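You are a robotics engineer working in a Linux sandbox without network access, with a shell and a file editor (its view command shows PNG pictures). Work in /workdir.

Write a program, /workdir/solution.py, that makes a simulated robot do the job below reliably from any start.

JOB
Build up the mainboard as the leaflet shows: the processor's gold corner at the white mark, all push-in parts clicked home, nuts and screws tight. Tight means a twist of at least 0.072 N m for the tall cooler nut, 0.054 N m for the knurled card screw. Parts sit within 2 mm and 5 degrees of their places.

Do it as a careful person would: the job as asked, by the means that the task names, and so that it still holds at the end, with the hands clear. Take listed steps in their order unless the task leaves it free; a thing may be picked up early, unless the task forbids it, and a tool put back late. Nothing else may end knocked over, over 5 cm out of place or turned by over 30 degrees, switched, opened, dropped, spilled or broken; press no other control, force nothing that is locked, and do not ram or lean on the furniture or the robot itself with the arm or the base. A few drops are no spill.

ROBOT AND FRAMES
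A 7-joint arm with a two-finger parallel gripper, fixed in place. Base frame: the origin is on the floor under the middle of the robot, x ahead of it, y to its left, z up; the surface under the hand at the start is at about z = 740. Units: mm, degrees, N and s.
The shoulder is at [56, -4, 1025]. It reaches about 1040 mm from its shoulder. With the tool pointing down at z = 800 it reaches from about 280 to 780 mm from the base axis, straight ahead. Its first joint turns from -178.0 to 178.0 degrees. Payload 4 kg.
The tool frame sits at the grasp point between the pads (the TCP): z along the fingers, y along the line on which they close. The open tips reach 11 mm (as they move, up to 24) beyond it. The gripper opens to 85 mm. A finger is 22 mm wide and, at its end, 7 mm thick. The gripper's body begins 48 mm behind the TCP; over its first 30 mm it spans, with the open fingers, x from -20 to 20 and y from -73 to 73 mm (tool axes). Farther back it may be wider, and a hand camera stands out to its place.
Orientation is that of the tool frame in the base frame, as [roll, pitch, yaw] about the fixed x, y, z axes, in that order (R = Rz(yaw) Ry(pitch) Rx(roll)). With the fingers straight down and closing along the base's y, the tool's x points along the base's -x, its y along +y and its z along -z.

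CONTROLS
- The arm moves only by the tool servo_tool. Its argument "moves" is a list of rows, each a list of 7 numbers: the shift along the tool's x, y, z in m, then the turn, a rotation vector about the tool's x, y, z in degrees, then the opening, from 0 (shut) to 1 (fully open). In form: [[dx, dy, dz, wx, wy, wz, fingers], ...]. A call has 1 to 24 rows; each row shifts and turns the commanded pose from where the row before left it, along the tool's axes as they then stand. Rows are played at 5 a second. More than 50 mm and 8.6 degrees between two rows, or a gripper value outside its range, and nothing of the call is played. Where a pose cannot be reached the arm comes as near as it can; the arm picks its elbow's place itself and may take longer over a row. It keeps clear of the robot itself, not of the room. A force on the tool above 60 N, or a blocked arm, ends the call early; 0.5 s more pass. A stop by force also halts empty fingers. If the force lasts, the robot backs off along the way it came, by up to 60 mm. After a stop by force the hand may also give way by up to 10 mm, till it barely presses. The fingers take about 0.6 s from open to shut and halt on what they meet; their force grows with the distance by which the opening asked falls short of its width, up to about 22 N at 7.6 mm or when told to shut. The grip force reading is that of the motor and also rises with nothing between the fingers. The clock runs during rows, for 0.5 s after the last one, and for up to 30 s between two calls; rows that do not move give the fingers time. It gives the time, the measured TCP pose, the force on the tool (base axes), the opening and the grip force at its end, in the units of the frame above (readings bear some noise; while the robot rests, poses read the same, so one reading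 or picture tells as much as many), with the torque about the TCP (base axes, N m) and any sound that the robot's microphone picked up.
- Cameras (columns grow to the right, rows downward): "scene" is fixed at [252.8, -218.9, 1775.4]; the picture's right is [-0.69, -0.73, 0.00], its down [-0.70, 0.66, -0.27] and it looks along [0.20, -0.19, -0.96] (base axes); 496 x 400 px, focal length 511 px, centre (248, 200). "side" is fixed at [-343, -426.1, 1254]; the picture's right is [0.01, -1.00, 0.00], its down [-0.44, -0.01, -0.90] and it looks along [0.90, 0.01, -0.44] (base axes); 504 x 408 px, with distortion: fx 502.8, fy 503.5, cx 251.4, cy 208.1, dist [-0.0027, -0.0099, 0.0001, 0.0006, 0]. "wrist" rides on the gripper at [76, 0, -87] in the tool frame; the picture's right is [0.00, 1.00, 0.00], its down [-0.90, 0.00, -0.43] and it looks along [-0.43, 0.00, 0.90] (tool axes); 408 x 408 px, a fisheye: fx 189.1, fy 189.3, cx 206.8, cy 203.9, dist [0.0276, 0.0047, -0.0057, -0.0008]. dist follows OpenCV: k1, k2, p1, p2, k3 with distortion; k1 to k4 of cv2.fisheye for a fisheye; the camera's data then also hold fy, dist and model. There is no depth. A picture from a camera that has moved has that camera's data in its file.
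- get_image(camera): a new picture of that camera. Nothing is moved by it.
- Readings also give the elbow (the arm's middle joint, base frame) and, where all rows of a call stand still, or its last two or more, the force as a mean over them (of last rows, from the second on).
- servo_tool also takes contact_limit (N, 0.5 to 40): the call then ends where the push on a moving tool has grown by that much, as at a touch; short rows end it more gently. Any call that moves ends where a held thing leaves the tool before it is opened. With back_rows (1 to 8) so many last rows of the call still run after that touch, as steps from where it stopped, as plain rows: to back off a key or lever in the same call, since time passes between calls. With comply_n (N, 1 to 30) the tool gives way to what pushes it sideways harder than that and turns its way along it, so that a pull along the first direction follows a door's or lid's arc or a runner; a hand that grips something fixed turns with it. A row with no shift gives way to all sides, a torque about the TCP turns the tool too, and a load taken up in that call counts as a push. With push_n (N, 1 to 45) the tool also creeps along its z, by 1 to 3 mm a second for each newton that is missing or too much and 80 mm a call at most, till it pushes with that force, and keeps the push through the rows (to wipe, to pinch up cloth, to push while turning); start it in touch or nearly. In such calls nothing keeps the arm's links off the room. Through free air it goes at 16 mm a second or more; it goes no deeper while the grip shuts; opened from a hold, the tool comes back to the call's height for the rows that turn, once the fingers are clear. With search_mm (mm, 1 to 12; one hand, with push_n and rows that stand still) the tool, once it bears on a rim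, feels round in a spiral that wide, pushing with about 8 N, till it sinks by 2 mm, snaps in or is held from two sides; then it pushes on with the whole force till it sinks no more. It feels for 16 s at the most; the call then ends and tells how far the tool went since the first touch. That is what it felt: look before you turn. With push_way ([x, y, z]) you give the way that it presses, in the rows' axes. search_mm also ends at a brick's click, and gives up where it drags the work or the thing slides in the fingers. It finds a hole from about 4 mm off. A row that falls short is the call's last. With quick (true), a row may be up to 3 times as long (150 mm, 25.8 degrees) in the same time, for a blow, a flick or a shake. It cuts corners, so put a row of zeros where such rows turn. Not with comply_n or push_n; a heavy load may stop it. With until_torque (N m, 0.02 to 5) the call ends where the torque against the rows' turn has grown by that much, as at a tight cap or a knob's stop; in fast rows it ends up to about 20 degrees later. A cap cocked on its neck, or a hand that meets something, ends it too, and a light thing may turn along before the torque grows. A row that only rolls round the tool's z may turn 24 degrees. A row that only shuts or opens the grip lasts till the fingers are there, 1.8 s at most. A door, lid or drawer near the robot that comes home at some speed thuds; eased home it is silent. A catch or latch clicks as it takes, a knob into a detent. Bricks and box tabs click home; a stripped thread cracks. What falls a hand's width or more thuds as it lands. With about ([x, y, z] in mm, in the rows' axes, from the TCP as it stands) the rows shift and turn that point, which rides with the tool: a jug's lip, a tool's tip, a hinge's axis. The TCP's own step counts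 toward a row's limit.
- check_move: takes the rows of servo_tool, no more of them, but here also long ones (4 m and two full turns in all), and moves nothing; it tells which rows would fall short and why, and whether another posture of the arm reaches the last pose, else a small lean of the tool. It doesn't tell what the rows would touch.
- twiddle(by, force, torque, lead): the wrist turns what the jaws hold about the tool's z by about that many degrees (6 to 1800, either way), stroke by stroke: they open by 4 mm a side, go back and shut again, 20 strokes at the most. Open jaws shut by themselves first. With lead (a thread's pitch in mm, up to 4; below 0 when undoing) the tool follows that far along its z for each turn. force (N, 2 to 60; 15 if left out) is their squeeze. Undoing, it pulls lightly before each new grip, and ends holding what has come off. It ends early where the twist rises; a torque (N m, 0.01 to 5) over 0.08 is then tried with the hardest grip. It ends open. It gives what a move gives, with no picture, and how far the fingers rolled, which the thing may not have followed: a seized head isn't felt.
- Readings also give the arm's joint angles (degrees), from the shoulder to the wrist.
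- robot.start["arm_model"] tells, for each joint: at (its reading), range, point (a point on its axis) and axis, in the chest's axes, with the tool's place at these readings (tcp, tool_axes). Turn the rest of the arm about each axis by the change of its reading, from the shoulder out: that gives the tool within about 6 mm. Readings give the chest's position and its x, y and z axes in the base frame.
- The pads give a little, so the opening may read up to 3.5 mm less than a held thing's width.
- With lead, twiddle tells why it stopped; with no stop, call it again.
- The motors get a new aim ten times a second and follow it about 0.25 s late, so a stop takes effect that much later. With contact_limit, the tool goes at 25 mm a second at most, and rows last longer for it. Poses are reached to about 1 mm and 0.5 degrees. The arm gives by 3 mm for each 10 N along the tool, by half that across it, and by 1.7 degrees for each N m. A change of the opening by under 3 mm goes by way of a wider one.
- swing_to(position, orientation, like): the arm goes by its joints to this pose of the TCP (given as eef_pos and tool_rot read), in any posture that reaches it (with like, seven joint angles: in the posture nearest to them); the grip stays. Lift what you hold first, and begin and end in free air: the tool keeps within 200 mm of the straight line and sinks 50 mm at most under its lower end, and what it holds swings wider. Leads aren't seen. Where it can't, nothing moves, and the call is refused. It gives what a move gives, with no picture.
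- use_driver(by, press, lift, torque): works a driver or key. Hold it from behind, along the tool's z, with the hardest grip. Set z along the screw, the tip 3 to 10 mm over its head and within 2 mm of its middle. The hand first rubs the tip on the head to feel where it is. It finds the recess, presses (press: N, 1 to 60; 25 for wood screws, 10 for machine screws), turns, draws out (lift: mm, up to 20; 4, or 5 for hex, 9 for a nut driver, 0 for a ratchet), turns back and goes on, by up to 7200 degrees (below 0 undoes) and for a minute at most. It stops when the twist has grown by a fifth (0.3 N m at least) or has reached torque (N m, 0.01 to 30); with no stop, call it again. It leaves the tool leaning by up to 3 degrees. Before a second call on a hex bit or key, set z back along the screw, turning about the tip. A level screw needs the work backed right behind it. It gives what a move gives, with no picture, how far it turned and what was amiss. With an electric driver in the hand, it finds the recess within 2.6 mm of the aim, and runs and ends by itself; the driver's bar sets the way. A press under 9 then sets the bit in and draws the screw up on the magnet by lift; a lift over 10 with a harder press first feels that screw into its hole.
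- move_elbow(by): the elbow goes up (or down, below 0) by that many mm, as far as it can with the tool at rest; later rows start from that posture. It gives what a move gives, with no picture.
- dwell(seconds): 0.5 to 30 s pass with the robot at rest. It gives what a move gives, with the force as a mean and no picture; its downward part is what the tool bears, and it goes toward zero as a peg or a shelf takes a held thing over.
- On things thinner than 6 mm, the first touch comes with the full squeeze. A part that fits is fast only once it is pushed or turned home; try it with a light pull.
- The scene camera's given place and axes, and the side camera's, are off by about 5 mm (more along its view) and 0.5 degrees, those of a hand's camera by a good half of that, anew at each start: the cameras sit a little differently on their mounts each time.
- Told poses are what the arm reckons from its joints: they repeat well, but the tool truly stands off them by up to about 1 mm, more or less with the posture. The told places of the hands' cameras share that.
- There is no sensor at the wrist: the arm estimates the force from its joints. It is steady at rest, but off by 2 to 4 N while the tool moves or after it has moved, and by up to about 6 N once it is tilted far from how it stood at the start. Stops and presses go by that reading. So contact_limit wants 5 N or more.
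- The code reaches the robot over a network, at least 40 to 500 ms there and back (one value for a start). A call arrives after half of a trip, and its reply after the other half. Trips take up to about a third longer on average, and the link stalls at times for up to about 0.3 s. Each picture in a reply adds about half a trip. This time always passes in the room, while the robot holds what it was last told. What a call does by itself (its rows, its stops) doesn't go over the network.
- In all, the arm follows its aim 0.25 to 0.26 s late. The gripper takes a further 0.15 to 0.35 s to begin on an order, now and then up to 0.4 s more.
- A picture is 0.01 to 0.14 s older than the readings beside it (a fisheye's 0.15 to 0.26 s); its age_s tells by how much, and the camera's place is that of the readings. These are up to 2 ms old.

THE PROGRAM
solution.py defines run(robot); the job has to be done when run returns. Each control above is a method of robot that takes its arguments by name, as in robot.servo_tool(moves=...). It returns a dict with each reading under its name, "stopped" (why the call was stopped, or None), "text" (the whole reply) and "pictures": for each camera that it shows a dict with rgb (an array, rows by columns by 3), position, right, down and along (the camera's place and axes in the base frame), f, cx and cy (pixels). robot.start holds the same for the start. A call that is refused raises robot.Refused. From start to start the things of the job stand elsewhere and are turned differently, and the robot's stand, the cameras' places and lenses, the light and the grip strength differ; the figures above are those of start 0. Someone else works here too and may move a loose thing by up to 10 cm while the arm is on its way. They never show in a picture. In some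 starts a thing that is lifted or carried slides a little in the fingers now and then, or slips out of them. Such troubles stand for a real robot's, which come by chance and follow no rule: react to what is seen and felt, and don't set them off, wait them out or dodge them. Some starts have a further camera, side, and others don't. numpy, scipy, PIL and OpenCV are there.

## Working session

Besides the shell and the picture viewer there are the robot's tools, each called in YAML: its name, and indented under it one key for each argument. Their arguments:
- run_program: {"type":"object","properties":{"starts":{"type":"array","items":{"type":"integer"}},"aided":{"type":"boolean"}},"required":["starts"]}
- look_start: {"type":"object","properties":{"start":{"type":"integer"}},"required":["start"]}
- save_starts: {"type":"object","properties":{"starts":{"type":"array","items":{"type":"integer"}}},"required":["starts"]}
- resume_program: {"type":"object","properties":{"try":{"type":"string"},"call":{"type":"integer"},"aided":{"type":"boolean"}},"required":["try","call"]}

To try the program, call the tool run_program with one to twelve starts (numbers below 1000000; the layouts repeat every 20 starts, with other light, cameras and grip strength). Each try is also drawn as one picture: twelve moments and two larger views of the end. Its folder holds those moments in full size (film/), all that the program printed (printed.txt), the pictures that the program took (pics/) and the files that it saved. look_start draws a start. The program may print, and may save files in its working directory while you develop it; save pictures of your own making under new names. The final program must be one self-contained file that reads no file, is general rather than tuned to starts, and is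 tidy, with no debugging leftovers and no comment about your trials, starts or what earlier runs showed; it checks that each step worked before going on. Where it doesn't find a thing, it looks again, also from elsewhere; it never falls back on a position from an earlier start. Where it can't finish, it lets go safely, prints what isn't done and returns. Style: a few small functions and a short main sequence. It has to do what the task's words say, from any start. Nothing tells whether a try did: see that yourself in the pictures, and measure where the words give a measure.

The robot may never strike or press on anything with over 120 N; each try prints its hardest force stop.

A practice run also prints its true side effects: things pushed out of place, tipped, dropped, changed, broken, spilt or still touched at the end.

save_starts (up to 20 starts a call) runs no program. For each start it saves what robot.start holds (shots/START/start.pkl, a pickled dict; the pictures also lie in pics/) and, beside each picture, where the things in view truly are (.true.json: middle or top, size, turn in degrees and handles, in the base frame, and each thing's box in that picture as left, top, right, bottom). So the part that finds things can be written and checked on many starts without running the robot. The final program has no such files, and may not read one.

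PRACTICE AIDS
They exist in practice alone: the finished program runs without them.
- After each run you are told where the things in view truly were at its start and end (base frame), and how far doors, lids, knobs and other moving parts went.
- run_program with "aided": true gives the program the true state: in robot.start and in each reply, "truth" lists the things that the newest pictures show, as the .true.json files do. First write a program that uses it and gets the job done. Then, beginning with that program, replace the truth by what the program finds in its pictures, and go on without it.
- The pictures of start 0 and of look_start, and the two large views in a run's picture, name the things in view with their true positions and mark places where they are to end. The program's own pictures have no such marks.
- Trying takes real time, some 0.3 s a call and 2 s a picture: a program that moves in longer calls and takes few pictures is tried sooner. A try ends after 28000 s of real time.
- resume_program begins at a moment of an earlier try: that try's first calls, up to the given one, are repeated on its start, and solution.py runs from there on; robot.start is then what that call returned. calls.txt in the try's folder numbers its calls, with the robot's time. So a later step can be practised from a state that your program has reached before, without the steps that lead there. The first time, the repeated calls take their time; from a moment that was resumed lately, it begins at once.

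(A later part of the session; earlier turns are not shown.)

```bash
cd /workdir; ls -la src w; wc -l src/*.py
```

```text
src:
total 112
drwxr-xr-x  2 agent agent  4096 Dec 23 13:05 .
drwxr-xr-x 10 agent agent  4096 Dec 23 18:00 ..
-rw-r--r--  1 agent agent 10294 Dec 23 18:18 a_geometry.py
-rw-r--r--  1 agent agent  8461 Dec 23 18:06 b_shapes.py
-rw-r--r--  1 agent agent  7639 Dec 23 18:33 b_with_kinds.py
-rw-r--r--  1 agent agent 17413 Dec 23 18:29 c_vision.py
-rw-r--r--  1 agent agent  6624 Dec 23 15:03 d_arm.py
-rw-r--r--  1 agent agent  9610 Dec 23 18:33 e_world.py
-rw-r--r--  1 agent agent 10613 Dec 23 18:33 f_find.py
-rw-r--r--  1 agent agent  9266 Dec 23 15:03 g_plan.py
-rw-r--r--  1 agent agent  8096 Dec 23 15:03 h_act.py

w:
total 76912
drwxr-xr-x  2 agent agent     4096 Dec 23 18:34 .
drwxr-xr-x 10 agent agent     4096 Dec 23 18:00 ..
-rw-r--r--  1 agent agent     3194 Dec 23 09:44 ba.py
-rw-r--r--  1 agent agent      534 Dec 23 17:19 bench.py
-rw-r--r--  1 agent agent      206 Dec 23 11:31 build.py
-rw-r--r--  1 agent agent      258 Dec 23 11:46 c1.py
-rw-r--r--  1 agent agent      147 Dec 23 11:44 c2.py
-rw-r--r--  1 agent agent      296 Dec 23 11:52 c3.py
-rw-r--r--  1 agent agent      518 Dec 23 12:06 c4.py
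-rw-r--r--  1 agent agent      975 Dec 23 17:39 c5.py
-rw-r--r--  1 agent agent     2834 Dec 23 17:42 c6.py
-rw-r--r--  1 agent agent      419 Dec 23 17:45 c7.py
-rw-r--r--  1 agent agent      829 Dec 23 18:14 c8.py
-rw-r--r--  1 agent agent     6602 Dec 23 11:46 cal20.pkl
-rw-r--r--  1 agent agent    49694 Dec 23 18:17 cal52.pkl
-rw-r--r--  1 agent agent     1842 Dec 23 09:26 cam.py
-rw-r--r--  1 agent agent      440 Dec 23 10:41 cards0.pkl
-rw-r--r--  1 agent agent 47961718 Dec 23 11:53 cols.pkl
-rw-r--r--  1 agent agent     1569 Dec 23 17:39 data.py
-rw-r--r--  1 agent agent     1571 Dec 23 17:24 dev_data.py
-rw-r--r--  1 agent agent      603 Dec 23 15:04 dev_layout.py
-rw-r--r--  1 agent agent    22725 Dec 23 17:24 dev_refs.py
-rw-r--r--  1 agent agent     4741 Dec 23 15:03 dev_spy.py
-rw-r--r--  1 agent agent     3660 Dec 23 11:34 dev_survey.py
-rw-r--r--  1 agent agent     2870 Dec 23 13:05 dev_x1.py
-rw-r--r--  1 agent agent     1160 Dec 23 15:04 dev_x2.py
-rw-r--r--  1 agent agent      704 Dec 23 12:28 e1.py
-rw-r--r--  1 agent agent      329 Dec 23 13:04 ed.py
-rw-r--r--  1 agent agent      910 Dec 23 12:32 f1.py
-rw-r--r--  1 agent agent      744 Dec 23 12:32 f2.py
-rw-r--r--  1 agent agent      720 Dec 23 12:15 f3.py
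-rw-r--r--  1 agent agent      543 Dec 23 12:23 f4.py
-rw-r--r--  1 agent agent     7750 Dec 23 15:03 fake.py
-rw-r--r--  1 agent agent   240162 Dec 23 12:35 found.pkl
-rw-r--r--  1 agent agent      474 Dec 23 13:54 g1.py
-rw-r--r--  1 agent agent      712 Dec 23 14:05 g2.py
-rw-r--r--  1 agent agent     1112 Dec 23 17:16 ins.py
-rw-r--r--  1 agent agent      647 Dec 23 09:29 leaf.py
-rw-r--r--  1 agent agent  1728586 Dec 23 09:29 leaf0.png
-rw-r--r--  1 agent agent  1651102 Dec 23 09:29 leaf1.png
-rw-r--r--  1 agent agent  1409688 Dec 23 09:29 leaf2.png
-rwxr-xr-x  1 agent agent      516 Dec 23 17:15 lg.sh
-rw-r--r--  1 agent agent     3844 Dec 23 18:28 lib.py
-rw-r--r--  1 agent agent      288 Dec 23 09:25 lst.py
-rw-r--r--  1 agent agent      727 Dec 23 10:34 m1.py
-rw-r--r--  1 agent agent      724 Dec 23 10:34 m2.py
-rw-r--r--  1 agent agent      815 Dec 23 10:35 m3.py
-rw-r--r--  1 agent agent     1094 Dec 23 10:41 m4.py
-rw-r--r--  1 agent agent      433 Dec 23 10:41 m5.py
-rw-r--r--  1 agent agent      991 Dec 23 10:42 m6.py
-rw-r--r--  1 agent agent      633 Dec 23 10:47 m7.py
-rw-r--r--  1 agent agent     2701 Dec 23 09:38 mos.py
-rw-r--r--  1 agent agent      687 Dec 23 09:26 mv.py
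-rw-r--r--  1 agent agent      850 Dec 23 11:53 p1.py
-rw-r--r--  1 agent agent      519 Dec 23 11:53 p2.py
-rw-r--r--  1 agent agent     2933 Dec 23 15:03 pl.py
-rw-r--r--  1 agent agent      152 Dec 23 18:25 prof.py
-rw-r--r--  1 agent agent    76551 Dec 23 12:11 ref.pkl
-rw-r--r--  1 agent agent     1614 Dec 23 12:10 ref.py
-rw-r--r--  1 agent agent     1385 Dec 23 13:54 rv.py
-rw-r--r--  1 agent agent     1142 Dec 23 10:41 s0.py
-rw-r--r--  1 agent agent     2500 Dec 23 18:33 s1.py
-rw-r--r--  1 agent agent      989 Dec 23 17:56 s2.py
-rw-r--r--  1 agent agent     1054 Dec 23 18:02 s3.py
-rw-r--r--  1 agent agent     1454 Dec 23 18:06 s4.py
-rw-r--r--  1 agent agent      810 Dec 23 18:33 s5.py
-rw-r--r--  1 agent agent     1154 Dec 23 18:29 s6.py
-rw-r--r--  1 agent agent     1084 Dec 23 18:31 s7.py
-rw-r--r--  1 agent agent      601 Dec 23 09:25 sheet.py
-rw-r--r--  1 agent agent  2077429 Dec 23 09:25 sheet_scene_0.png
-rw-r--r--  1 agent agent  2078050 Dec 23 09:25 sheet_scene_12.png
-rw-r--r--  1 agent agent   700910 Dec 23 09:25 sheet_scene_18.png
-rw-r--r--  1 agent agent  2119405 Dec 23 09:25 sheet_scene_6.png
-rw-r--r--  1 agent agent  2116942 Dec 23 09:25 sheet_side_0.png
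-rw-r--r--  1 agent agent  2085329 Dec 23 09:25 sheet_side_12.png
-rw-r--r--  1 agent agent   684551 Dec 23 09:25 sheet_side_18.png
-rw-r--r--  1 agent agent  2036348 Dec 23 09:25 sheet_side_6.png
-rw-r--r--  1 agent agent  1588531 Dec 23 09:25 sheet_wrist_0.png
-rw-r--r--  1 agent agent  1607621 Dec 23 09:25 sheet_wrist_12.png
-rw-r--r--  1 agent agent   477066 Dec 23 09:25 sheet_wrist_18.png
-rw-r--r--  1 agent agent  1508771 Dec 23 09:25 sheet_wrist_6.png
-rw-r--r--  1 agent agent     1613 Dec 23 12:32 sv.py
-rw-r--r--  1 agent agent  2211276 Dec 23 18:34 t.png
-rw-r--r--  1 agent agent      476 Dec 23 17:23 t1.py
-rw-r--r--  1 agent agent  3963939 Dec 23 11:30 t2.png
-rw-r--r--  1 agent agent      266 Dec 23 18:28 t3.py
-rw-r--r--  1 agent agent      637 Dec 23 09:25 truth.py
-rw-r--r--  1 agent agent      507 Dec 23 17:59 v1.py
-rw-r--r--  1 agent agent      217 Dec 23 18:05 v2.py
-rw-r--r--  1 agent agent     1041 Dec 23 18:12 v3.py
-rw-r--r--  1 agent agent      634 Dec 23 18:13 v4.py
-rw-r--r--  1 agent agent      516 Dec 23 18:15 v5.py
-rw-r--r--  1 agent agent      589 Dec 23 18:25 v6.py
-rw-r--r--  1 agent agent      239 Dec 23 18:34 v7.py
  230 src/a_geometry.py
  130 src/b_shapes.py
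  122 src/b_with_kinds.py
  307 src/c_vision.py
  135 src/d_arm.py
  176 src/e_world.py
  201 src/f_find.py
  166 src/g_plan.py
  196 src/h_act.py
 1663 total
```

```bash
cat /tmp/s1.out | cut -c1-260 | tail -90; pgrep -af python
```

```text
60 87s    |  (11)
61 72s tray:4(m553) beeper:12(m21)   |  (11)
62 76s stand:544(m24) rack:512(m90) beeper:270(m14) chipset:4(m203) nut:360(m12) screw:129(m12)   | nut? scr? bee? nut? nut? (14)
63 74s    | bee? (12)
64 53s    | gra? (12)
```

```bash
cd /workdir; cat src/a_geometry.py src/b_shapes.py src/b_with_kinds.py
```

```text
"""Builds up the mainboard in the leaflet's order.

Every thing is described by a few boxes and rods. These shapes are found in the hand camera's pictures by colour,
fitted to the edges there, and used again to choose grasps that touch nothing else. Lengths are in mm, angles in
degrees, and a pose is a 4 x 4 matrix in the base frame.
"""
import itertools
import re
from dataclasses import dataclass
from functools import lru_cache

import cv2
import numpy as np
from scipy.optimize import linear_sum_assignment
from scipy.spatial.transform import Rotation

X, Y, Z = np.eye(3)
inv, norm = np.linalg.inv, np.linalg.norm
rng = np.random.default_rng(1)


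class Trouble(Exception):
    """A step did not work out."""


# ---------------------------------------------------------------- geometry

def pose(at=(0, 0, 0), turn=(0, 0, 0)):
    """A pose from a place and a rotation vector."""
    result = np.eye(4)
    result[:3, :3] = cv2.Rodrigues(np.radians(np.asarray(turn, float)))[0]
    result[:3, 3] = at
    return result


def spin(axis, angle):
    return pose(turn=np.asarray(axis) * angle)


def turn_of(frame):
    return Rotation.from_matrix(frame[:3, :3]).as_rotvec(degrees=True)


def yaw_of(frame):
    return np.degrees(np.arctan2(frame[1, 0], frame[0, 0]))


def carry(frame, points):
    return np.asarray(points) @ frame[:3, :3].T + frame[:3, 3]


def nudged(frame, shift, turn):
    """The pose shifted, and turned about its own origin, in base axes."""
    result = pose(turn=turn) @ frame
    result[:3, 3] = frame[:3, 3] + shift
    return result


def between(start, end, count):
    """Poses along the straight way from one to the other."""
    turn = turn_of(end @ inv(start))
    return [nudged(start, (end - start)[:3, 3] * share, turn * share) for share in np.linspace(0, 1, count)]


def unit(vectors):
    return vectors / (norm(vectors, axis=-1, keepdims=True) + 1e-12)


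def box(paint, x0, x1, y0, y1, z0, z1):
    return paint, False, (min(x0, x1), min(y0, y1), z0), (max(x0, x1), max(y0, y1), z1)


def slab(paint, x, y, length, width, z0, z1):
    return box(paint, x - length / 2, x + length / 2, y - width / 2, y + width / 2, z0, z1)


def rod(paint, x, y, diameter, z0, z1):
    return paint, True, *slab(paint, x, y, diameter, diameter, z0, z1)[2:]


class Shape:
    """Boxes and upright rods, each with its paint."""

    def __init__(self, *solids, step=1.5):
        paints, rods, low, high = zip(*solids)
        self.paint = np.array([list(PAINTS).index(name) for name in paints])
        self.rod, self.low, self.high, self.step = np.array(rods), np.array(low, float), np.array(high, float), step
        self.middle, self.half = (self.low + self.high) / 2, (self.high - self.low) / 2
        self.centre = (self.low.min(0) + self.high.max(0)) / 2
        self.radius = norm(self.high.max(0) - self.centre)
        angles = np.linspace(0, 2 * np.pi, 12, endpoint=False)
        ring = [(np.cos(a), np.sin(a), z) for a in angles for z in (-1, 1)]
        cube = list(itertools.product((-1, 1), repeat=3))
        self.corners = [m + h * (ring if r else cube) for m, h, r in zip(self.middle, self.half, self.rod)]
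        self.hull = np.vstack(self.corners)
        self.marks = self.centre + self.radius / 2 * np.vstack([Z, -Z] if self.rod.all() else [X, Y, Z, -Z])

    def depth(self, points):
        """How deep each point lies in each solid; below zero it is outside."""
        offset = points[:, None] - self.middle
        gap = self.half - abs(offset)
        radial = self.half[:, 0] - np.hypot(offset[..., 0], offset[..., 1])
        return np.minimum(gap[..., 2], np.where(self.rod, radial, gap[..., :2].min(-1)))

    def cast(self, eye, rays):
        """For each ray from the eye, the distance to the first solid and that solid's number."""
        rays = np.where(abs(rays) < 1e-7, 1e-7, rays).astype(np.float32)
        near, far = [], []
        for k in range(3):
            a, b = (np.outer(1 / rays[:, k], (side[:, k] - eye[k]).astype(np.float32)) for side in (self.low, self.high))
            near.append(np.minimum(a, b))
            far.append(np.maximum(a, b))
        enter, leave = np.maximum(near[0], near[1]), np.minimum(far[0], far[1])
        if self.rod.any():
            offset, flat = self.middle[self.rod, :2] - eye[:2], (rays[:, :2] ** 2).sum(1)[:, None]
            along = rays[:, :2] @ offset.T / flat
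            chord = along ** 2 - ((offset ** 2).sum(1) - self.half[self.rod, 0] ** 2) / flat
            chord = np.sign(chord) * np.sqrt(abs(chord))
            enter[:, self.rod], leave[:, self.rod] = along - chord, along + chord
        enter, leave = np.maximum(enter, near[2]), np.minimum(leave, far[2])
        enter[(enter > leave) | (enter < 0)] = np.inf
        return enter.min(1), enter.argmin(1)

    def spaced(self, half):
        count = max(1, round(2 * half / self.step))
        return ((np.arange(count) + 0.5) / count * 2 - 1) * half

    @lru_cache
    def rims(self):
        """Rows of point, tangent and solid's number along all edges that are not buried."""
        rows = []
        for n, (middle, half) in enumerate(zip(self.middle, self.half)):
            if self.rod[n]:
                for a, z in itertools.product(self.spaced(np.pi * half[0]) / half[0], (-1, 1)):
                    rows.append([*(middle + half * (np.cos(a), np.sin(a), z)), -np.sin(a), np.cos(a), 0, n])
                continue
            for k, a, b in itertools.product(range(3), (-1, 1), (-1, 1)):
                corner, tangent = middle + half * np.roll((0, a, b), k), np.eye(3)[k]
                rows += [[*(corner + s * tangent), *tangent, n] for s in self.spaced(half[k]) if half[k] > 0.7]
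        rows = np.array(rows)
        return rows[self.depth(rows[:, :3]).max(1) < 0.01]

    def edges(self, eye):
        """The rims, and the rods' outlines as seen from the eye."""
        rows = [self.rims()]
        for n in np.flatnonzero(self.rod & (self.half[:, 2] > 0.7)):
            offset, radius = eye - self.middle[n], self.half[n, 0]
            opening = np.arccos(min(1, radius / (norm(offset[:2]) + 1e-9)))
            for a in np.arctan2(offset[1], offset[0]) + np.array([-opening, opening]):
                rows.append([[*(self.middle[n] + (radius * np.cos(a), radius * np.sin(a), z)), *Z, n]
                             for z in self.spaced(self.half[n, 2])])
        return np.vstack(rows)

    @lru_cache
    def skin(self):
        """Points spread evenly over the open surface, their normals, their paints and the surface's area."""
        faces = self.half.prod(1, keepdims=True) / self.half * 8
        face = rng.choice(faces.size, 3000, p=faces.ravel() / faces.sum())
        solid, axis = face // 3, np.eye(3)[face % 3]
        normal = axis * rng.choice((-1, 1), (len(face), 1))
        spot = rng.uniform(-1, 1, normal.shape) * (1 - axis) + normal
        mantle = self.rod[solid] & (axis[:, 2] == 0)
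        spot[mantle, :2] = normal[mantle, :2] = unit(spot[mantle, :2])
        points = self.middle[solid] + spot * self.half[solid]
        bare = self.depth(points + 0.02 * normal).max(1) < 0
        bare &= ~self.rod[solid] | (norm(spot[:, :2], axis=1) < 1.001)
        return points[bare], normal[bare], self.paint[solid][bare], faces.sum() * bare.mean()


@dataclass(eq=False)
class Thing:
    """A shape somewhere; its pose is None while its place is not known.

    The state of a part is 'home' (untouched on the tray or rack), 'loose', 'lost' (it may have fallen) or 'seated'.
    `views` are the pictures that its pose was taken from, and `mark` tells how well it suits them."""
    name: str
    shape: Shape
    pose: np.ndarray = None
    kind: object = None
    state: str = ''
    views: list = ()
    mark: float = 0

    def centre(self):
        return carry(self.pose, self.shape.centre)

    def at(self, frame):
        return Thing(self.name, self.shape, frame, self.kind)


class Obstacles:
    """The solids of some things, rods taken for boxes."""

    def __init__(self, things):
        self.middle = np.vstack([carry(thing.pose, thing.shape.middle) for thing in things])
        self.half = np.vstack([thing.shape.half for thing in things])
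        self.owner = np.repeat(things, [len(thing.shape.half) for thing in things])
        self.axes = np.vstack([np.tile(thing.pose[:3, :3].T, (len(thing.shape.half), 1, 1)) for thing in things])

    def gaps(self, thing, way=np.zeros(3), enough=25.0):
        """How far a thing stays from each solid while it moves along `way`; below zero they overlap."""
        turn, sweep, half = self.axes @ thing.pose[:3, :3], self.axes @ way / 2, thing.shape.half
        offset = self.axes @ (carry(thing.pose, thing.shape.middle) + way / 2 - self.middle[:, None]).transpose(0, 2, 1)
        apart = (abs(offset) - (self.half + abs(sweep))[..., None] - abs(turn) @ half.T).max(1)
        n, m = np.nonzero(apart < enough)
        sides = np.concatenate([turn.transpose(0, 2, 1), sweep[:, None]], 1)[n]
        crossed = [np.cross(sides, axis) for axis in np.eye(3)] + [np.cross(sides[:, :3], sides[:, 3:])]
        axes = unit(np.concatenate([sides, *crossed], 1))
        spans = abs(axes) @ self.half[n, :, None] + abs(axes @ turn[n]) @ half[m, :, None] + abs(axes @ sweep[n, :, None])
        beyond = np.where(norm(axes, axis=2) > 0.99, (abs(axes @ offset[n, :, m, None]) - spans)[..., 0], -np.inf)
        apart[n, m] = np.maximum(apart[n, m], beyond.max(1))
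        return np.minimum(apart.min(1), enough)

    def room(self, thing, way=np.zeros(3), enough=25.0):
        return self.gaps(thing, way, enough).min()


def cast(things, eye, rays):
    """For each ray the distance to what it meets first, and that solid's paint (-1 for nothing)."""
    distance, paint = np.full(len(rays), np.inf), np.full(len(rays), -1)
    for thing in things:
        offset = thing.centre() - eye
        near = np.flatnonzero(offset @ offset - np.maximum(rays @ offset, 0) ** 2 < thing.shape.radius ** 2)
        if len(near):
            reach, solid = thing.shape.cast(carry(inv(thing.pose), eye), rays[near] @ thing.pose[:3, :3])
            first = reach < distance[near]
            distance[near[first]], paint[near[first]] = reach[first], thing.shape.paint[solid[first]]
    return distance, paint


# ---------------------------------------------------------------- what the things look like

# Each paint under white light: in shadow, as it mostly looks, at its brightest, and its scatter.
PAINTS = {
    'any': ((0, 0, 0), (110, 105, 95), (330, 330, 330), 30),
    'print': ((0, 0, 0), (110, 108, 108), (300, 300, 300), 6),
    'wood': ((70, 55, 39), (140, 113, 81), (190, 156, 114), 4),
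    'white': ((60, 58, 52), (180, 180, 177), (270, 270, 270), 4),
    'metal': ((55, 55, 53), (170, 172, 178), (290, 290, 295), 5),
    'chrome': ((25, 28, 22), (85, 72, 55), (170, 170, 175), 11),
    'fins': ((35, 28, 22), (96, 95, 95), (200, 208, 220), 5),
    'black': ((0, 0, 0), (37, 36, 36), (85, 85, 88), 4),
    'gloss': ((8, 5, 2), (48, 42, 37), (100, 97, 95), 6),
    'board': ((8, 16, 11), (53, 80, 63), (85, 120, 97), 4),
    'green': ((18, 40, 24), (49, 98, 66), (82, 140, 102), 5),
    'blue': ((4, 12, 35), (42, 62, 112), (95, 125, 195), 7),
    'red': ((60, 10, 8), (140, 51, 50), (190, 90, 88), 6),
    'gold': ((80, 60, 15), (172, 137, 55), (245, 250, 185), 11),
    'brass': ((45, 22, 0), (98, 71, 24), (200, 168, 95), 7),
    'cream': ((45, 43, 32), (118, 114, 96), (195, 195, 180), 6),
}
PCB = 10.6
SOCKET, STUDS, SCREW_HOLES = (52, 28), ((-4, 28), (108, 28)), ((-115.5, 138), (-54.7, 138))


def corners(paint, x, y, length, width, arms, wall, z0, z1):
    """Four angle pieces round a seat."""
    solids = []
    for a, b in itertools.product((-1, 1), repeat=2):
        u, v = x + a * length / 2, y + b * width / 2
        solids += [box(paint, u, u + a * wall, v + b * wall, v - b * arms[1], z0, z1),
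                   box(paint, u, u - a * arms[0], v, v + b * wall, z0, z1)]
    return solids


def slot(paint, x, y, length, width, gap, z0, z1):
    """Two walls with a gap that runs along the longer side."""
    if length > width:
        return [box(paint, x - length / 2, x + length / 2, y + s * gap / 2, y + s * width / 2, z0, z1) for s in (-1, 1)]
    return [box(paint, x + s * gap / 2, x + s * length / 2, y - width / 2, y + width / 2, z0, z1) for s in (-1, 1)]


FLOOR = Shape(slab('print', 0, 0, 6000, 6000, -10, 0), step=1000)
LEAFLET = Shape(box('print', -210, 210, 0, 2, 0, 300), box('print', -214, 214, 2, 130, -4, 300), step=6)
BOARD = Shape(
    slab('board', 0, 0, 244, 244, 9, PCB), slab('print', 0, 0, 234, 234, 3, 9),
    box('metal', -137.2, 137.2, -133.5, 149.2, 0, 3),
    box('print', -133, -126, 131, 145, 3, 77), box('print', -41, -34, 131, 145, 3, 77),
    box('metal', -133, -34, 129.5, 147, 77, 83.5), *[rod('black', x, y, 4, 83.5, 83.6) for x, y in SCREW_HOLES],
    box('print', -5.5, 8, 104, 123.5, PCB, 37), box('blue', 14.5, 44, 104, 123.5, PCB, 22.5),
    box('print', 51, 65, 104, 123.5, PCB, 24.5), box('print', 70.5, 92.5, 104, 123.5, PCB, 38.5),
    box('print', 100, 114, 104, 123.5, PCB, 44),
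    slab('black', -108.6, 67.5, 7.5, 26, PCB, 21.6), slab('black', -47.8, 37.5, 7.5, 90, PCB, 21.6),
    slab('white', -88.4, 37.4, 8.5, 85, PCB, 21.6), slab('white', -68.1, 37.4, 8.5, 85, PCB, 21.6),
    slab('black', -92, -21, 16, 14, PCB, 12), slab('black', -76, -62, 26.5, 26.5, PCB, 12.6),
    *corners('white', -76, -62, 35.6, 35.6, (7, 7), 2.6, PCB, 17),
    slab('black', *SOCKET, 38, 38, PCB, 15), slab('gold', *SOCKET, 32.5, 32.5, 15, 15.2),
    *corners('black', *SOCKET, 38.2, 38.2, (8, 8), 3, PCB, 18),
    box('print', 19.5, 36, -5, 11.5, PCB, PCB + 0.05),
    slab('black', 52, 80, 68, 12, PCB, 12.6), *corners('white', 52, 80, 70.6, 14.6, (11, 7.3), 2.6, PCB, 16),
    *[rod('gold', x, y, 9.4, PCB, 22) for x, y in STUDS], *[rod('metal', x, y, 4, 22, 34) for x, y in STUDS],
    *[slab('black', 45, y, 140, 7.4, PCB, 17) for y in (-32, -52, -72)],
    *[slab('blue', 45, y, 128, 7.4, PCB, 18.5) for y in (-42, -62, -82)],
    *[slab('white', x, y, 6, 7.4, PCB, 25) for y in (-42, -62, -82) for x in (-22, 112)],
    rod('black', -98, -104, 15, PCB, 15), rod('metal', -98, -104, 6, 15, 15.2),
    slab('black', -109.5, -104, 2.5, 16, PCB, 18), slab('black', -86.5, -104, 2.5, 16, PCB, 18),
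    rod('white', -48, -104, 17.7, PCB, 17.5), slab('cream', 66, -111, 52, 9, PCB, 25),
    slab('red', -8, -112, 14, 5, PCB, 18), slab('red', 12, -112, 14, 5, PCB, 18),
    *[rod('any', x, y, 6, PCB, 17.7) for x, y in [(16 + 13 * n, 64) for n in range(7)] + [
        (-14, 70), (-14, 58), (-20, -8), (-30, -20), (112, -6), (-114, -34), (-114, -46)]],
    step=3)
TRAY = Shape(slab('white', 0, 0, 160, 135, 0, 13.5), slab('white', 45, 37.5, 26, 26, 13.5, 21), rod('white', -35, 45, 12, 13.5, 21),
             *[rod('black', x, 3.5, 4, 13.5, 13.6) for x in (-55, -10)],
             *[rod('black', x, -40.5, 10.5, 13.5, 13.6) for x in (-55, -10)], step=3)
RACK = Shape(slab('white', 0, 0, 160, 96, 0, 8),
             *[slab('white', x, y, 29, 10, 8, 15) for x in (-55, 55) for y in (-32, 0, 32)], step=3)
POSTS = ((-20, 59.7), (-20, -13), (30, 59.7), (30, -73))
STAND = Shape(slab('white', 0, 0, 104, 184, 0, 8), *[slab('white', x, y, 12.2, 8, 8, 20) for x, y in POSTS],
              *[slab('white', x + s * 3.6, y, 5, 8, 20, 31.5) for x, y in POSTS for s in (-1, 1)], step=2)

PROCESSOR = Shape(slab('green', 0, 0, 37.5, 37.5, 0, 1.6), slab('metal', 0, 0, 30, 30, 1.6, 4.8),
                  slab('gold', -11.7, -11.7, 5.5, 5.5, 4.8, 4.9))
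CELL = Shape(rod('metal', 0, 0, 20, 0, 3.2), step=1)
BEEPER = Shape(rod('gloss', 0, 0, 12, 0, 14.4), rod('black', 0, 0, 12, 14.4, 14.5), rod('metal', 0, 0, 2.5, 14.5, 14.7), step=1)
REGULATOR_SINK = Shape(slab('blue', 0, 0, 70, 14, 0, 22))
CHIPSET_SINK = Shape(slab('brass', 0, 0, 35, 35, 0, 16.5))
MEMORY = Shape(slab('green', 0, 0, 133, 1.4, 3, 30), slab('gold', 0, 0, 133, 1.4, 0, 3),
               *[slab('black', x, 0, 11, 3.6, 11, 24) for x in np.linspace(-54.6, 54.6, 8)],
               box('white', 22, 58, -2, -1.8, 13, 23))
PROCESSOR_SINK = Shape(slab('fins', 0, 0, 76, 52, 0, 30), slab('metal', 0, 0, 132, 15.4, 3, 4.8),
                       *[rod('black', x, 0, 5, 4.8, 4.9) for x in (-56, 56)],
                       *corners('black', 0, 0, 50.8, 50.8, (9, 9), 2.1, 30, 34))
NUT = Shape(rod('metal', 0, 0, 15.7, 37.8, 37.9), rod('chrome', 0, 0, 15.7, 26, 37.8), rod('chrome', 0, 0, 10, 0, 26), step=1)
FAN = Shape(slab('black', 0, 0, 49.4, 49.4, 0, 14), rod('white', 0, 0, 15.2, 14, 14.1),
            *[rod('metal', x, y, 6, 14, 15) for x in (-20, 20) for y in (-20, 20)])
SCREW = Shape(rod('gloss', 0, 0, 12.8, 10, 22), rod('gloss', 0, 0, 8.3, 7, 10), rod('gloss', 0, 0, 3.3, 0, 7), step=1)
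BRACKET = (box('chrome', 0, 1, -3, 15, 9.5, 73.5), box('metal', 1, 19.3, -3, 15, 72.5, 73.5),
           rod('wood', 11, 6, 5.8, 73.5, 73.55))
NETWORK_CARD = Shape(box('green', -87.5, 0, -0.8, 0.8, 10, 64.5), box('gold', -69, -49, -0.8, 0.8, 0, 5.2),
                     box('green', -69, -49, -0.8, 0.8, 5.2, 10), *BRACKET, box('metal', -20, 0, 0.8, 13, 29.3, 45.4),
                     box('black', -44, -34, 0.8, 6.5, 28, 47.5), box('black', -66, -50, 0.8, 2, 28, 44.7), step=2)
GRAPHICS_CARD = Shape(box('red', -147.5, 0, -0.8, 0.8, 10, 64.5), box('gold', -131.5, -46.5, -0.8, 0.8, 0, 5.2),
                      box('red', -131.5, -46.5, -0.8, 0.8, 5.2, 10), *BRACKET,
                      box('black', -147.3, -81.7, 0.8, 12, 14, 63), box('blue', -14, 0, 0.8, 11.5, 24.7, 54), step=2)


PADS = Shape(*[box('black', -10.8, 10.8, s * 42.6, s * 49.7, -26.4, 10.8) for s in (-1, 1)], step=1)


def tip(width):
    """How far the finger tips reach beyond the TCP at an opening."""
    return np.sqrt(57.5 ** 2 - (width / 2 - 5.7) ** 2) - 33


@lru_cache
def hand(width):
    """The gripper at an opening, with its camera and the wrist."""
    end, half = tip(width), width / 2
    solids = [box('black', -38, 38, -42, 42, -138, -78), box('black', -20, 20, -42, 42, -78, -64),
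              box('black', 55, 100, -22, 22, -135, -88),
              box('white', -48, 100, -48, 48, -185, -135), box('white', -52, 52, -52, 52, -350, -185)]
    for s in (-1, 1):
        solids += [box('black', -11, 11, s * half, s * (half + 7.5), end - 37.5, end),
                   box('black', -8, 8, s * (half + 7.5), s * (half + 14), end - 38, end - 9),
                   box('black', -14, 14, s * (half + 1), s * (half + 32), end - 58, end - 38),
                   box('black', -20, 20, s * (half / 2 + 2), s * (half + 14), -64, end - 52),
                   box('black', -14, 14, s * half, s * (63 + half / 4), -96, end - 58)]
    return Shape(*solids)


# ---------------------------------------------------------------- how the things are held, and where they go

@dataclass(eq=False)
class Grasp:
    """The tool's pose in the part's frame, the width between the pads, and how much less it is liked than the best."""
    tool: np.ndarray
    width: float
    cost: float


def pinches(top, width, bites, yaws=(0,), tilts=(0, 12, 24, 36, 48), side=(0, 0, 0), cost=0, shifts=(0,), centring=1):
    """Grasps whose pads reach `bites` deep past the point `top` or beside it, from above or from a side."""
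    grasps = []
    for yaw, tilt, camera, bite, shift in itertools.product(yaws, {*tilts, *np.negative(tilts)}, (0, 180), bites, shifts):
        angle = np.radians(tilt)
        tips = pose((centring * 11 * np.cos(angle) * np.clip(tilt / 45, -1, 1), 0, bite - 11 * abs(np.sin(angle))), tilt * Y)
        tool = pose(top, side) @ spin(Z, yaw) @ pose(shift * X, 180 * Y) @ tips @ pose(-tip(width) * Z, camera * Z)
        grasps.append(Grasp(tool, width, cost + abs(tilt) / 20 + bites.index(bite) * 0.7 + abs(shift) / 12))
    return grasps


def across(x, y0, y1, z0, z1, bites, cost=0, shifts=(0,), rolls=(0,)):
    """Grasps of a lying card by two edges or by something on it, from either face and also aslant."""
    grasps = []
    for (y, side), roll in itertools.product(((y1, -90), (y0, 90)), {*rolls, *np.negative(rolls)}):
        span, rise = (z1 - z0) * np.cos(np.radians(roll)), (z1 - z0) * abs(np.sin(np.radians(roll)))
        top = carry(pose((x, y, (z0 + z1) / 2), (side + roll) * X), -rise / 2 * Z)
        grasps += pinches(top, span, bites, (0,), (0, 20, 40, 60), (side + roll) * X, cost + abs(roll) / 3, shifts)
    return grasps


def lying(z, width):
    """Grasps of a lying rod that move it as it lies."""
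    return pinches((0, width / 2, z), width, (width - 1.5, width - 3.5), (90,), (0, 15, 30), ON_FACE, 1)


def any_side(shape):
    """Grasps of a block whichever side is up; those over an edge serve to tip it onto the next side."""
    grasps = []
    for turn in CUBE_TURNS:
        frame, (length, width, height) = pose(shape.middle[0]) @ turn, abs(turn[:3, :3].T @ shape.half[0]) * 2
        bite = min(min(length, height) * 1.41 - 12.5, 14)
        if width < 78 and bite > 0:
            grasps.append(Grasp(frame @ pose((length / 2, 0, height / 2), 225 * Y) @ pose((bite - tip(width)) * Z), width, 4))
        if width < 78 and turn[2, 2] < 0.5:
            grasps += [Grasp(frame @ grasp.tool, width, grasp.cost + 3)
                       for grasp in pinches((0, 0, height / 2), width, (np.clip(height - 4, 3, 12),), tilts=(0, 20))]
    return grasps


@dataclass
class Kind:
    """What is known about one kind of thing.

    seats: its places on the board, as x, y, z, yaw. repeat: the turn after which it looks the same. depth: how far it
    goes into its seat. stances: how it may lie, the usual way first. homes: its places on the tray or rack.
    click: the push that latches it. middle: the x at which a finger presses on it. twist: the torque that makes it tight."""
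    name: str
    shape: Shape
    grasps: list = ()
    seats: list = ()
    repeat: float = 360
    depth: float = 0
    stances: tuple = ((0, 0, 0),)
    homes: tuple = ('', ())
    click: float = 0
    middle: float = 0
    twist: float = 0


CUBE_TURNS = [pose(turn=turn) for turn in Rotation.create_group('O').as_rotvec(degrees=True)]
ROUND, QUARTERS = tuple(np.arange(0, 180, 22.5)), (0, 90)
UPRIGHT, ON_BACK, ON_FACE, ON_HEAD, ON_END = (0, 0, 0), (90, 0, 0), (-90, 0, 0), (180, 0, 0), (0, -90, 0)
SLANTS, STEEP = (0, 12, 24), (0, 15, 30, 45, 60)
BRACKET_GRASPS = across(6, -3, 15, 9.5, 73.5, (14, 8), 4) + pinches((10, 6, 73.5), 18, (6,), cost=8)
FURNITURE = [Kind('tray', TRAY), Kind('stand', STAND), Kind('rack', RACK, repeat=180)]
PARTS = [
    Kind('processor', PROCESSOR,
         pinches((0, 0, 4.8), 30, (2.8,), QUARTERS, (0,)) + pinches((0, 0, 1.6), 37.5, (1.3,), QUARTERS, (0,), cost=3),
         [(*SOCKET, 16.2, 0)], 360, 2, homes=('tray', [(45, 37.5, 21)])),
    Kind('beeper', BEEPER,
         pinches((0, 0, 14.5), 12, (7, 5), ROUND) + pinches((0, 0, 14.5), 12, (14,), (90,), (45,), centring=-0.28) + lying(7, 12)
         + pinches((0, 0, 0), 12, (14,), ROUND, (45,), ON_HEAD, centring=-0.28) + pinches((0, 0, 0), 12, (7,), ROUND, (0,), ON_HEAD),
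         [(-48, -104, 12.6, 0)], 22.5, 5, (UPRIGHT, ON_BACK, ON_HEAD), click=10),
    Kind('coin cell', CELL, pinches((0, 0, 3.2), 20, (3.8, 2.7), ROUND, (0,)),
         [(-98, -104, 15.2, 0)], 22.5, 3, homes=('tray', [(-35, 45, 21)]), click=10),
    Kind('regulator sink', REGULATOR_SINK, pinches((0, 0, 22), 14, (13, 9), shifts=(0, -18, 18)) + any_side(REGULATOR_SINK),
         [(52, 80, 12.8, 0)], 180, 3.5, click=12),
    Kind('chipset sink', CHIPSET_SINK,
         pinches((0, 0, 16.5), 35, (11, 7), QUARTERS, (0, 12, 24, 36, 48, 60), shifts=(0, -12, 12)) + any_side(CHIPSET_SINK),
         [(-76, -62, 13.2, 0)], 180, 4, (UPRIGHT, ON_BACK, ON_END), click=12),
    Kind('memory card', MEMORY, pinches((0, 0, 30), 3.6, (14, 11), shifts=(0, -31, 31)) + across(0, -0.7, 0.7, 0, 30, (2.2,), 3),
         [(45, y, 12, 0) for y in (-42, -62, -82)], 360, 13, (ON_BACK, ON_FACE, UPRIGHT),
         ('rack', [(0, y, 8) for y in (-32, 0, 32)]), click=24),
    Kind('processor sink', PROCESSOR_SINK, pinches((0, 0, 30), 52, (18, 12)) + any_side(PROCESSOR_SINK),
         [(*SOCKET, 21.2, 0)], 180, 10, (UPRIGHT, ON_BACK, ON_FACE)),
    Kind('nut', NUT,
         pinches((0, 0, 37.9), 15.7, (8.5, 6), ROUND) + pinches((0, 0, 37.9), 15.7, (18,), (90,), (45,), centring=-0.1) + lying(31, 15.7)
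         + pinches((0, 0, 0), 10, (10,), ROUND, (0, 45), ON_HEAD, 1),
         [(x, y, 26, 0) for x, y in STUDS], 22.5, 8, (UPRIGHT, ON_BACK), ('tray', [(x, -40.5, 4) for x in (-55, -10)]), twist=0.072),
    Kind('fan', FAN, pinches((0, 0, 14), 49.4, (9, 6), QUARTERS) + any_side(FAN),
         [(*SOCKET, 51.2, 0)], 90, 4, (UPRIGHT, ON_BACK, ON_FACE, ON_END, (0, 90, 0)), click=12),
    Kind('network card', NETWORK_CARD,
         pinches((-55, 0, 64.5), 1.6, (12, 8), tilts=STEEP, shifts=(0, -20, 15, 30)) + BRACKET_GRASPS
         + pinches((-87.5, 0, 45), 1.6, (12,), side=ON_END, cost=4) + across(-34, -0.8, 0.8, 10, 64.5, (6, 2.8), 0, (0, 20, -48), SLANTS)
         + across(-59, -0.8, 0.8, 0, 64.5, (6, 3), 1, rolls=SLANTS) + across(-13, 0.8, 13, 29.3, 45.4, (10,), 1),
         [(-108.6, 126.5, 11.5, 90)], 360, 10, ((90, -2.3, 0), (-88.6, -16, 0), UPRIGHT), click=24, middle=-59),
    Kind('graphics card', GRAPHICS_CARD,
         pinches((-68, 0, 64.5), 1.6, (12, 8), tilts=STEEP, shifts=(0, 23, 43)) + BRACKET_GRASPS
         + pinches((-95, 5.6, 63), 12.8, (14, 8), tilts=STEEP, cost=0.5, shifts=(0, -20, -40))
         + across(-75, -0.8, 0.8, 0, 64.5, (6, 3), 0, (0, 18, -22, -45), SLANTS)
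         + across(-33, -0.8, 0.8, 10, 64.5, (6, 3), 3, (0, 18, -110), SLANTS) + across(-95, 0.8, 12, 14, 63, (9,), 0, (0, -20, -40)),
         [(-47.8, 126.5, 11.5, 90)], 360, 10, ((90, -1.3, 0), (-90, -1.8, 0), UPRIGHT), click=24, middle=-89),
    Kind('screw', SCREW,
         pinches((0, 0, 22), 12.8, (10, 7), ROUND) + pinches((0, 0, 22), 12.8, (17.5,), (90,), (45,), centring=-0.24) + lying(16, 12.8)
         + pinches((0, 0, 22), 12.8, (10,), ROUND, (3,), cost=2)
         + pinches((0, 0, 10), 12.8, (11,), ROUND, (45,), ON_HEAD, centring=0.3) + pinches((0, 0, 10), 12.8, (9,), ROUND, (0,), ON_HEAD),
         [(x, y, 78, 0) for x, y in SCREW_HOLES], 22.5, 7, (UPRIGHT, ON_BACK, ON_HEAD),
         ('tray', [(x, 3.5, 6.5) for x in (-55, -10)]), twist=0.054)]
PART = {kind.name: kind for kind in PARTS}
```

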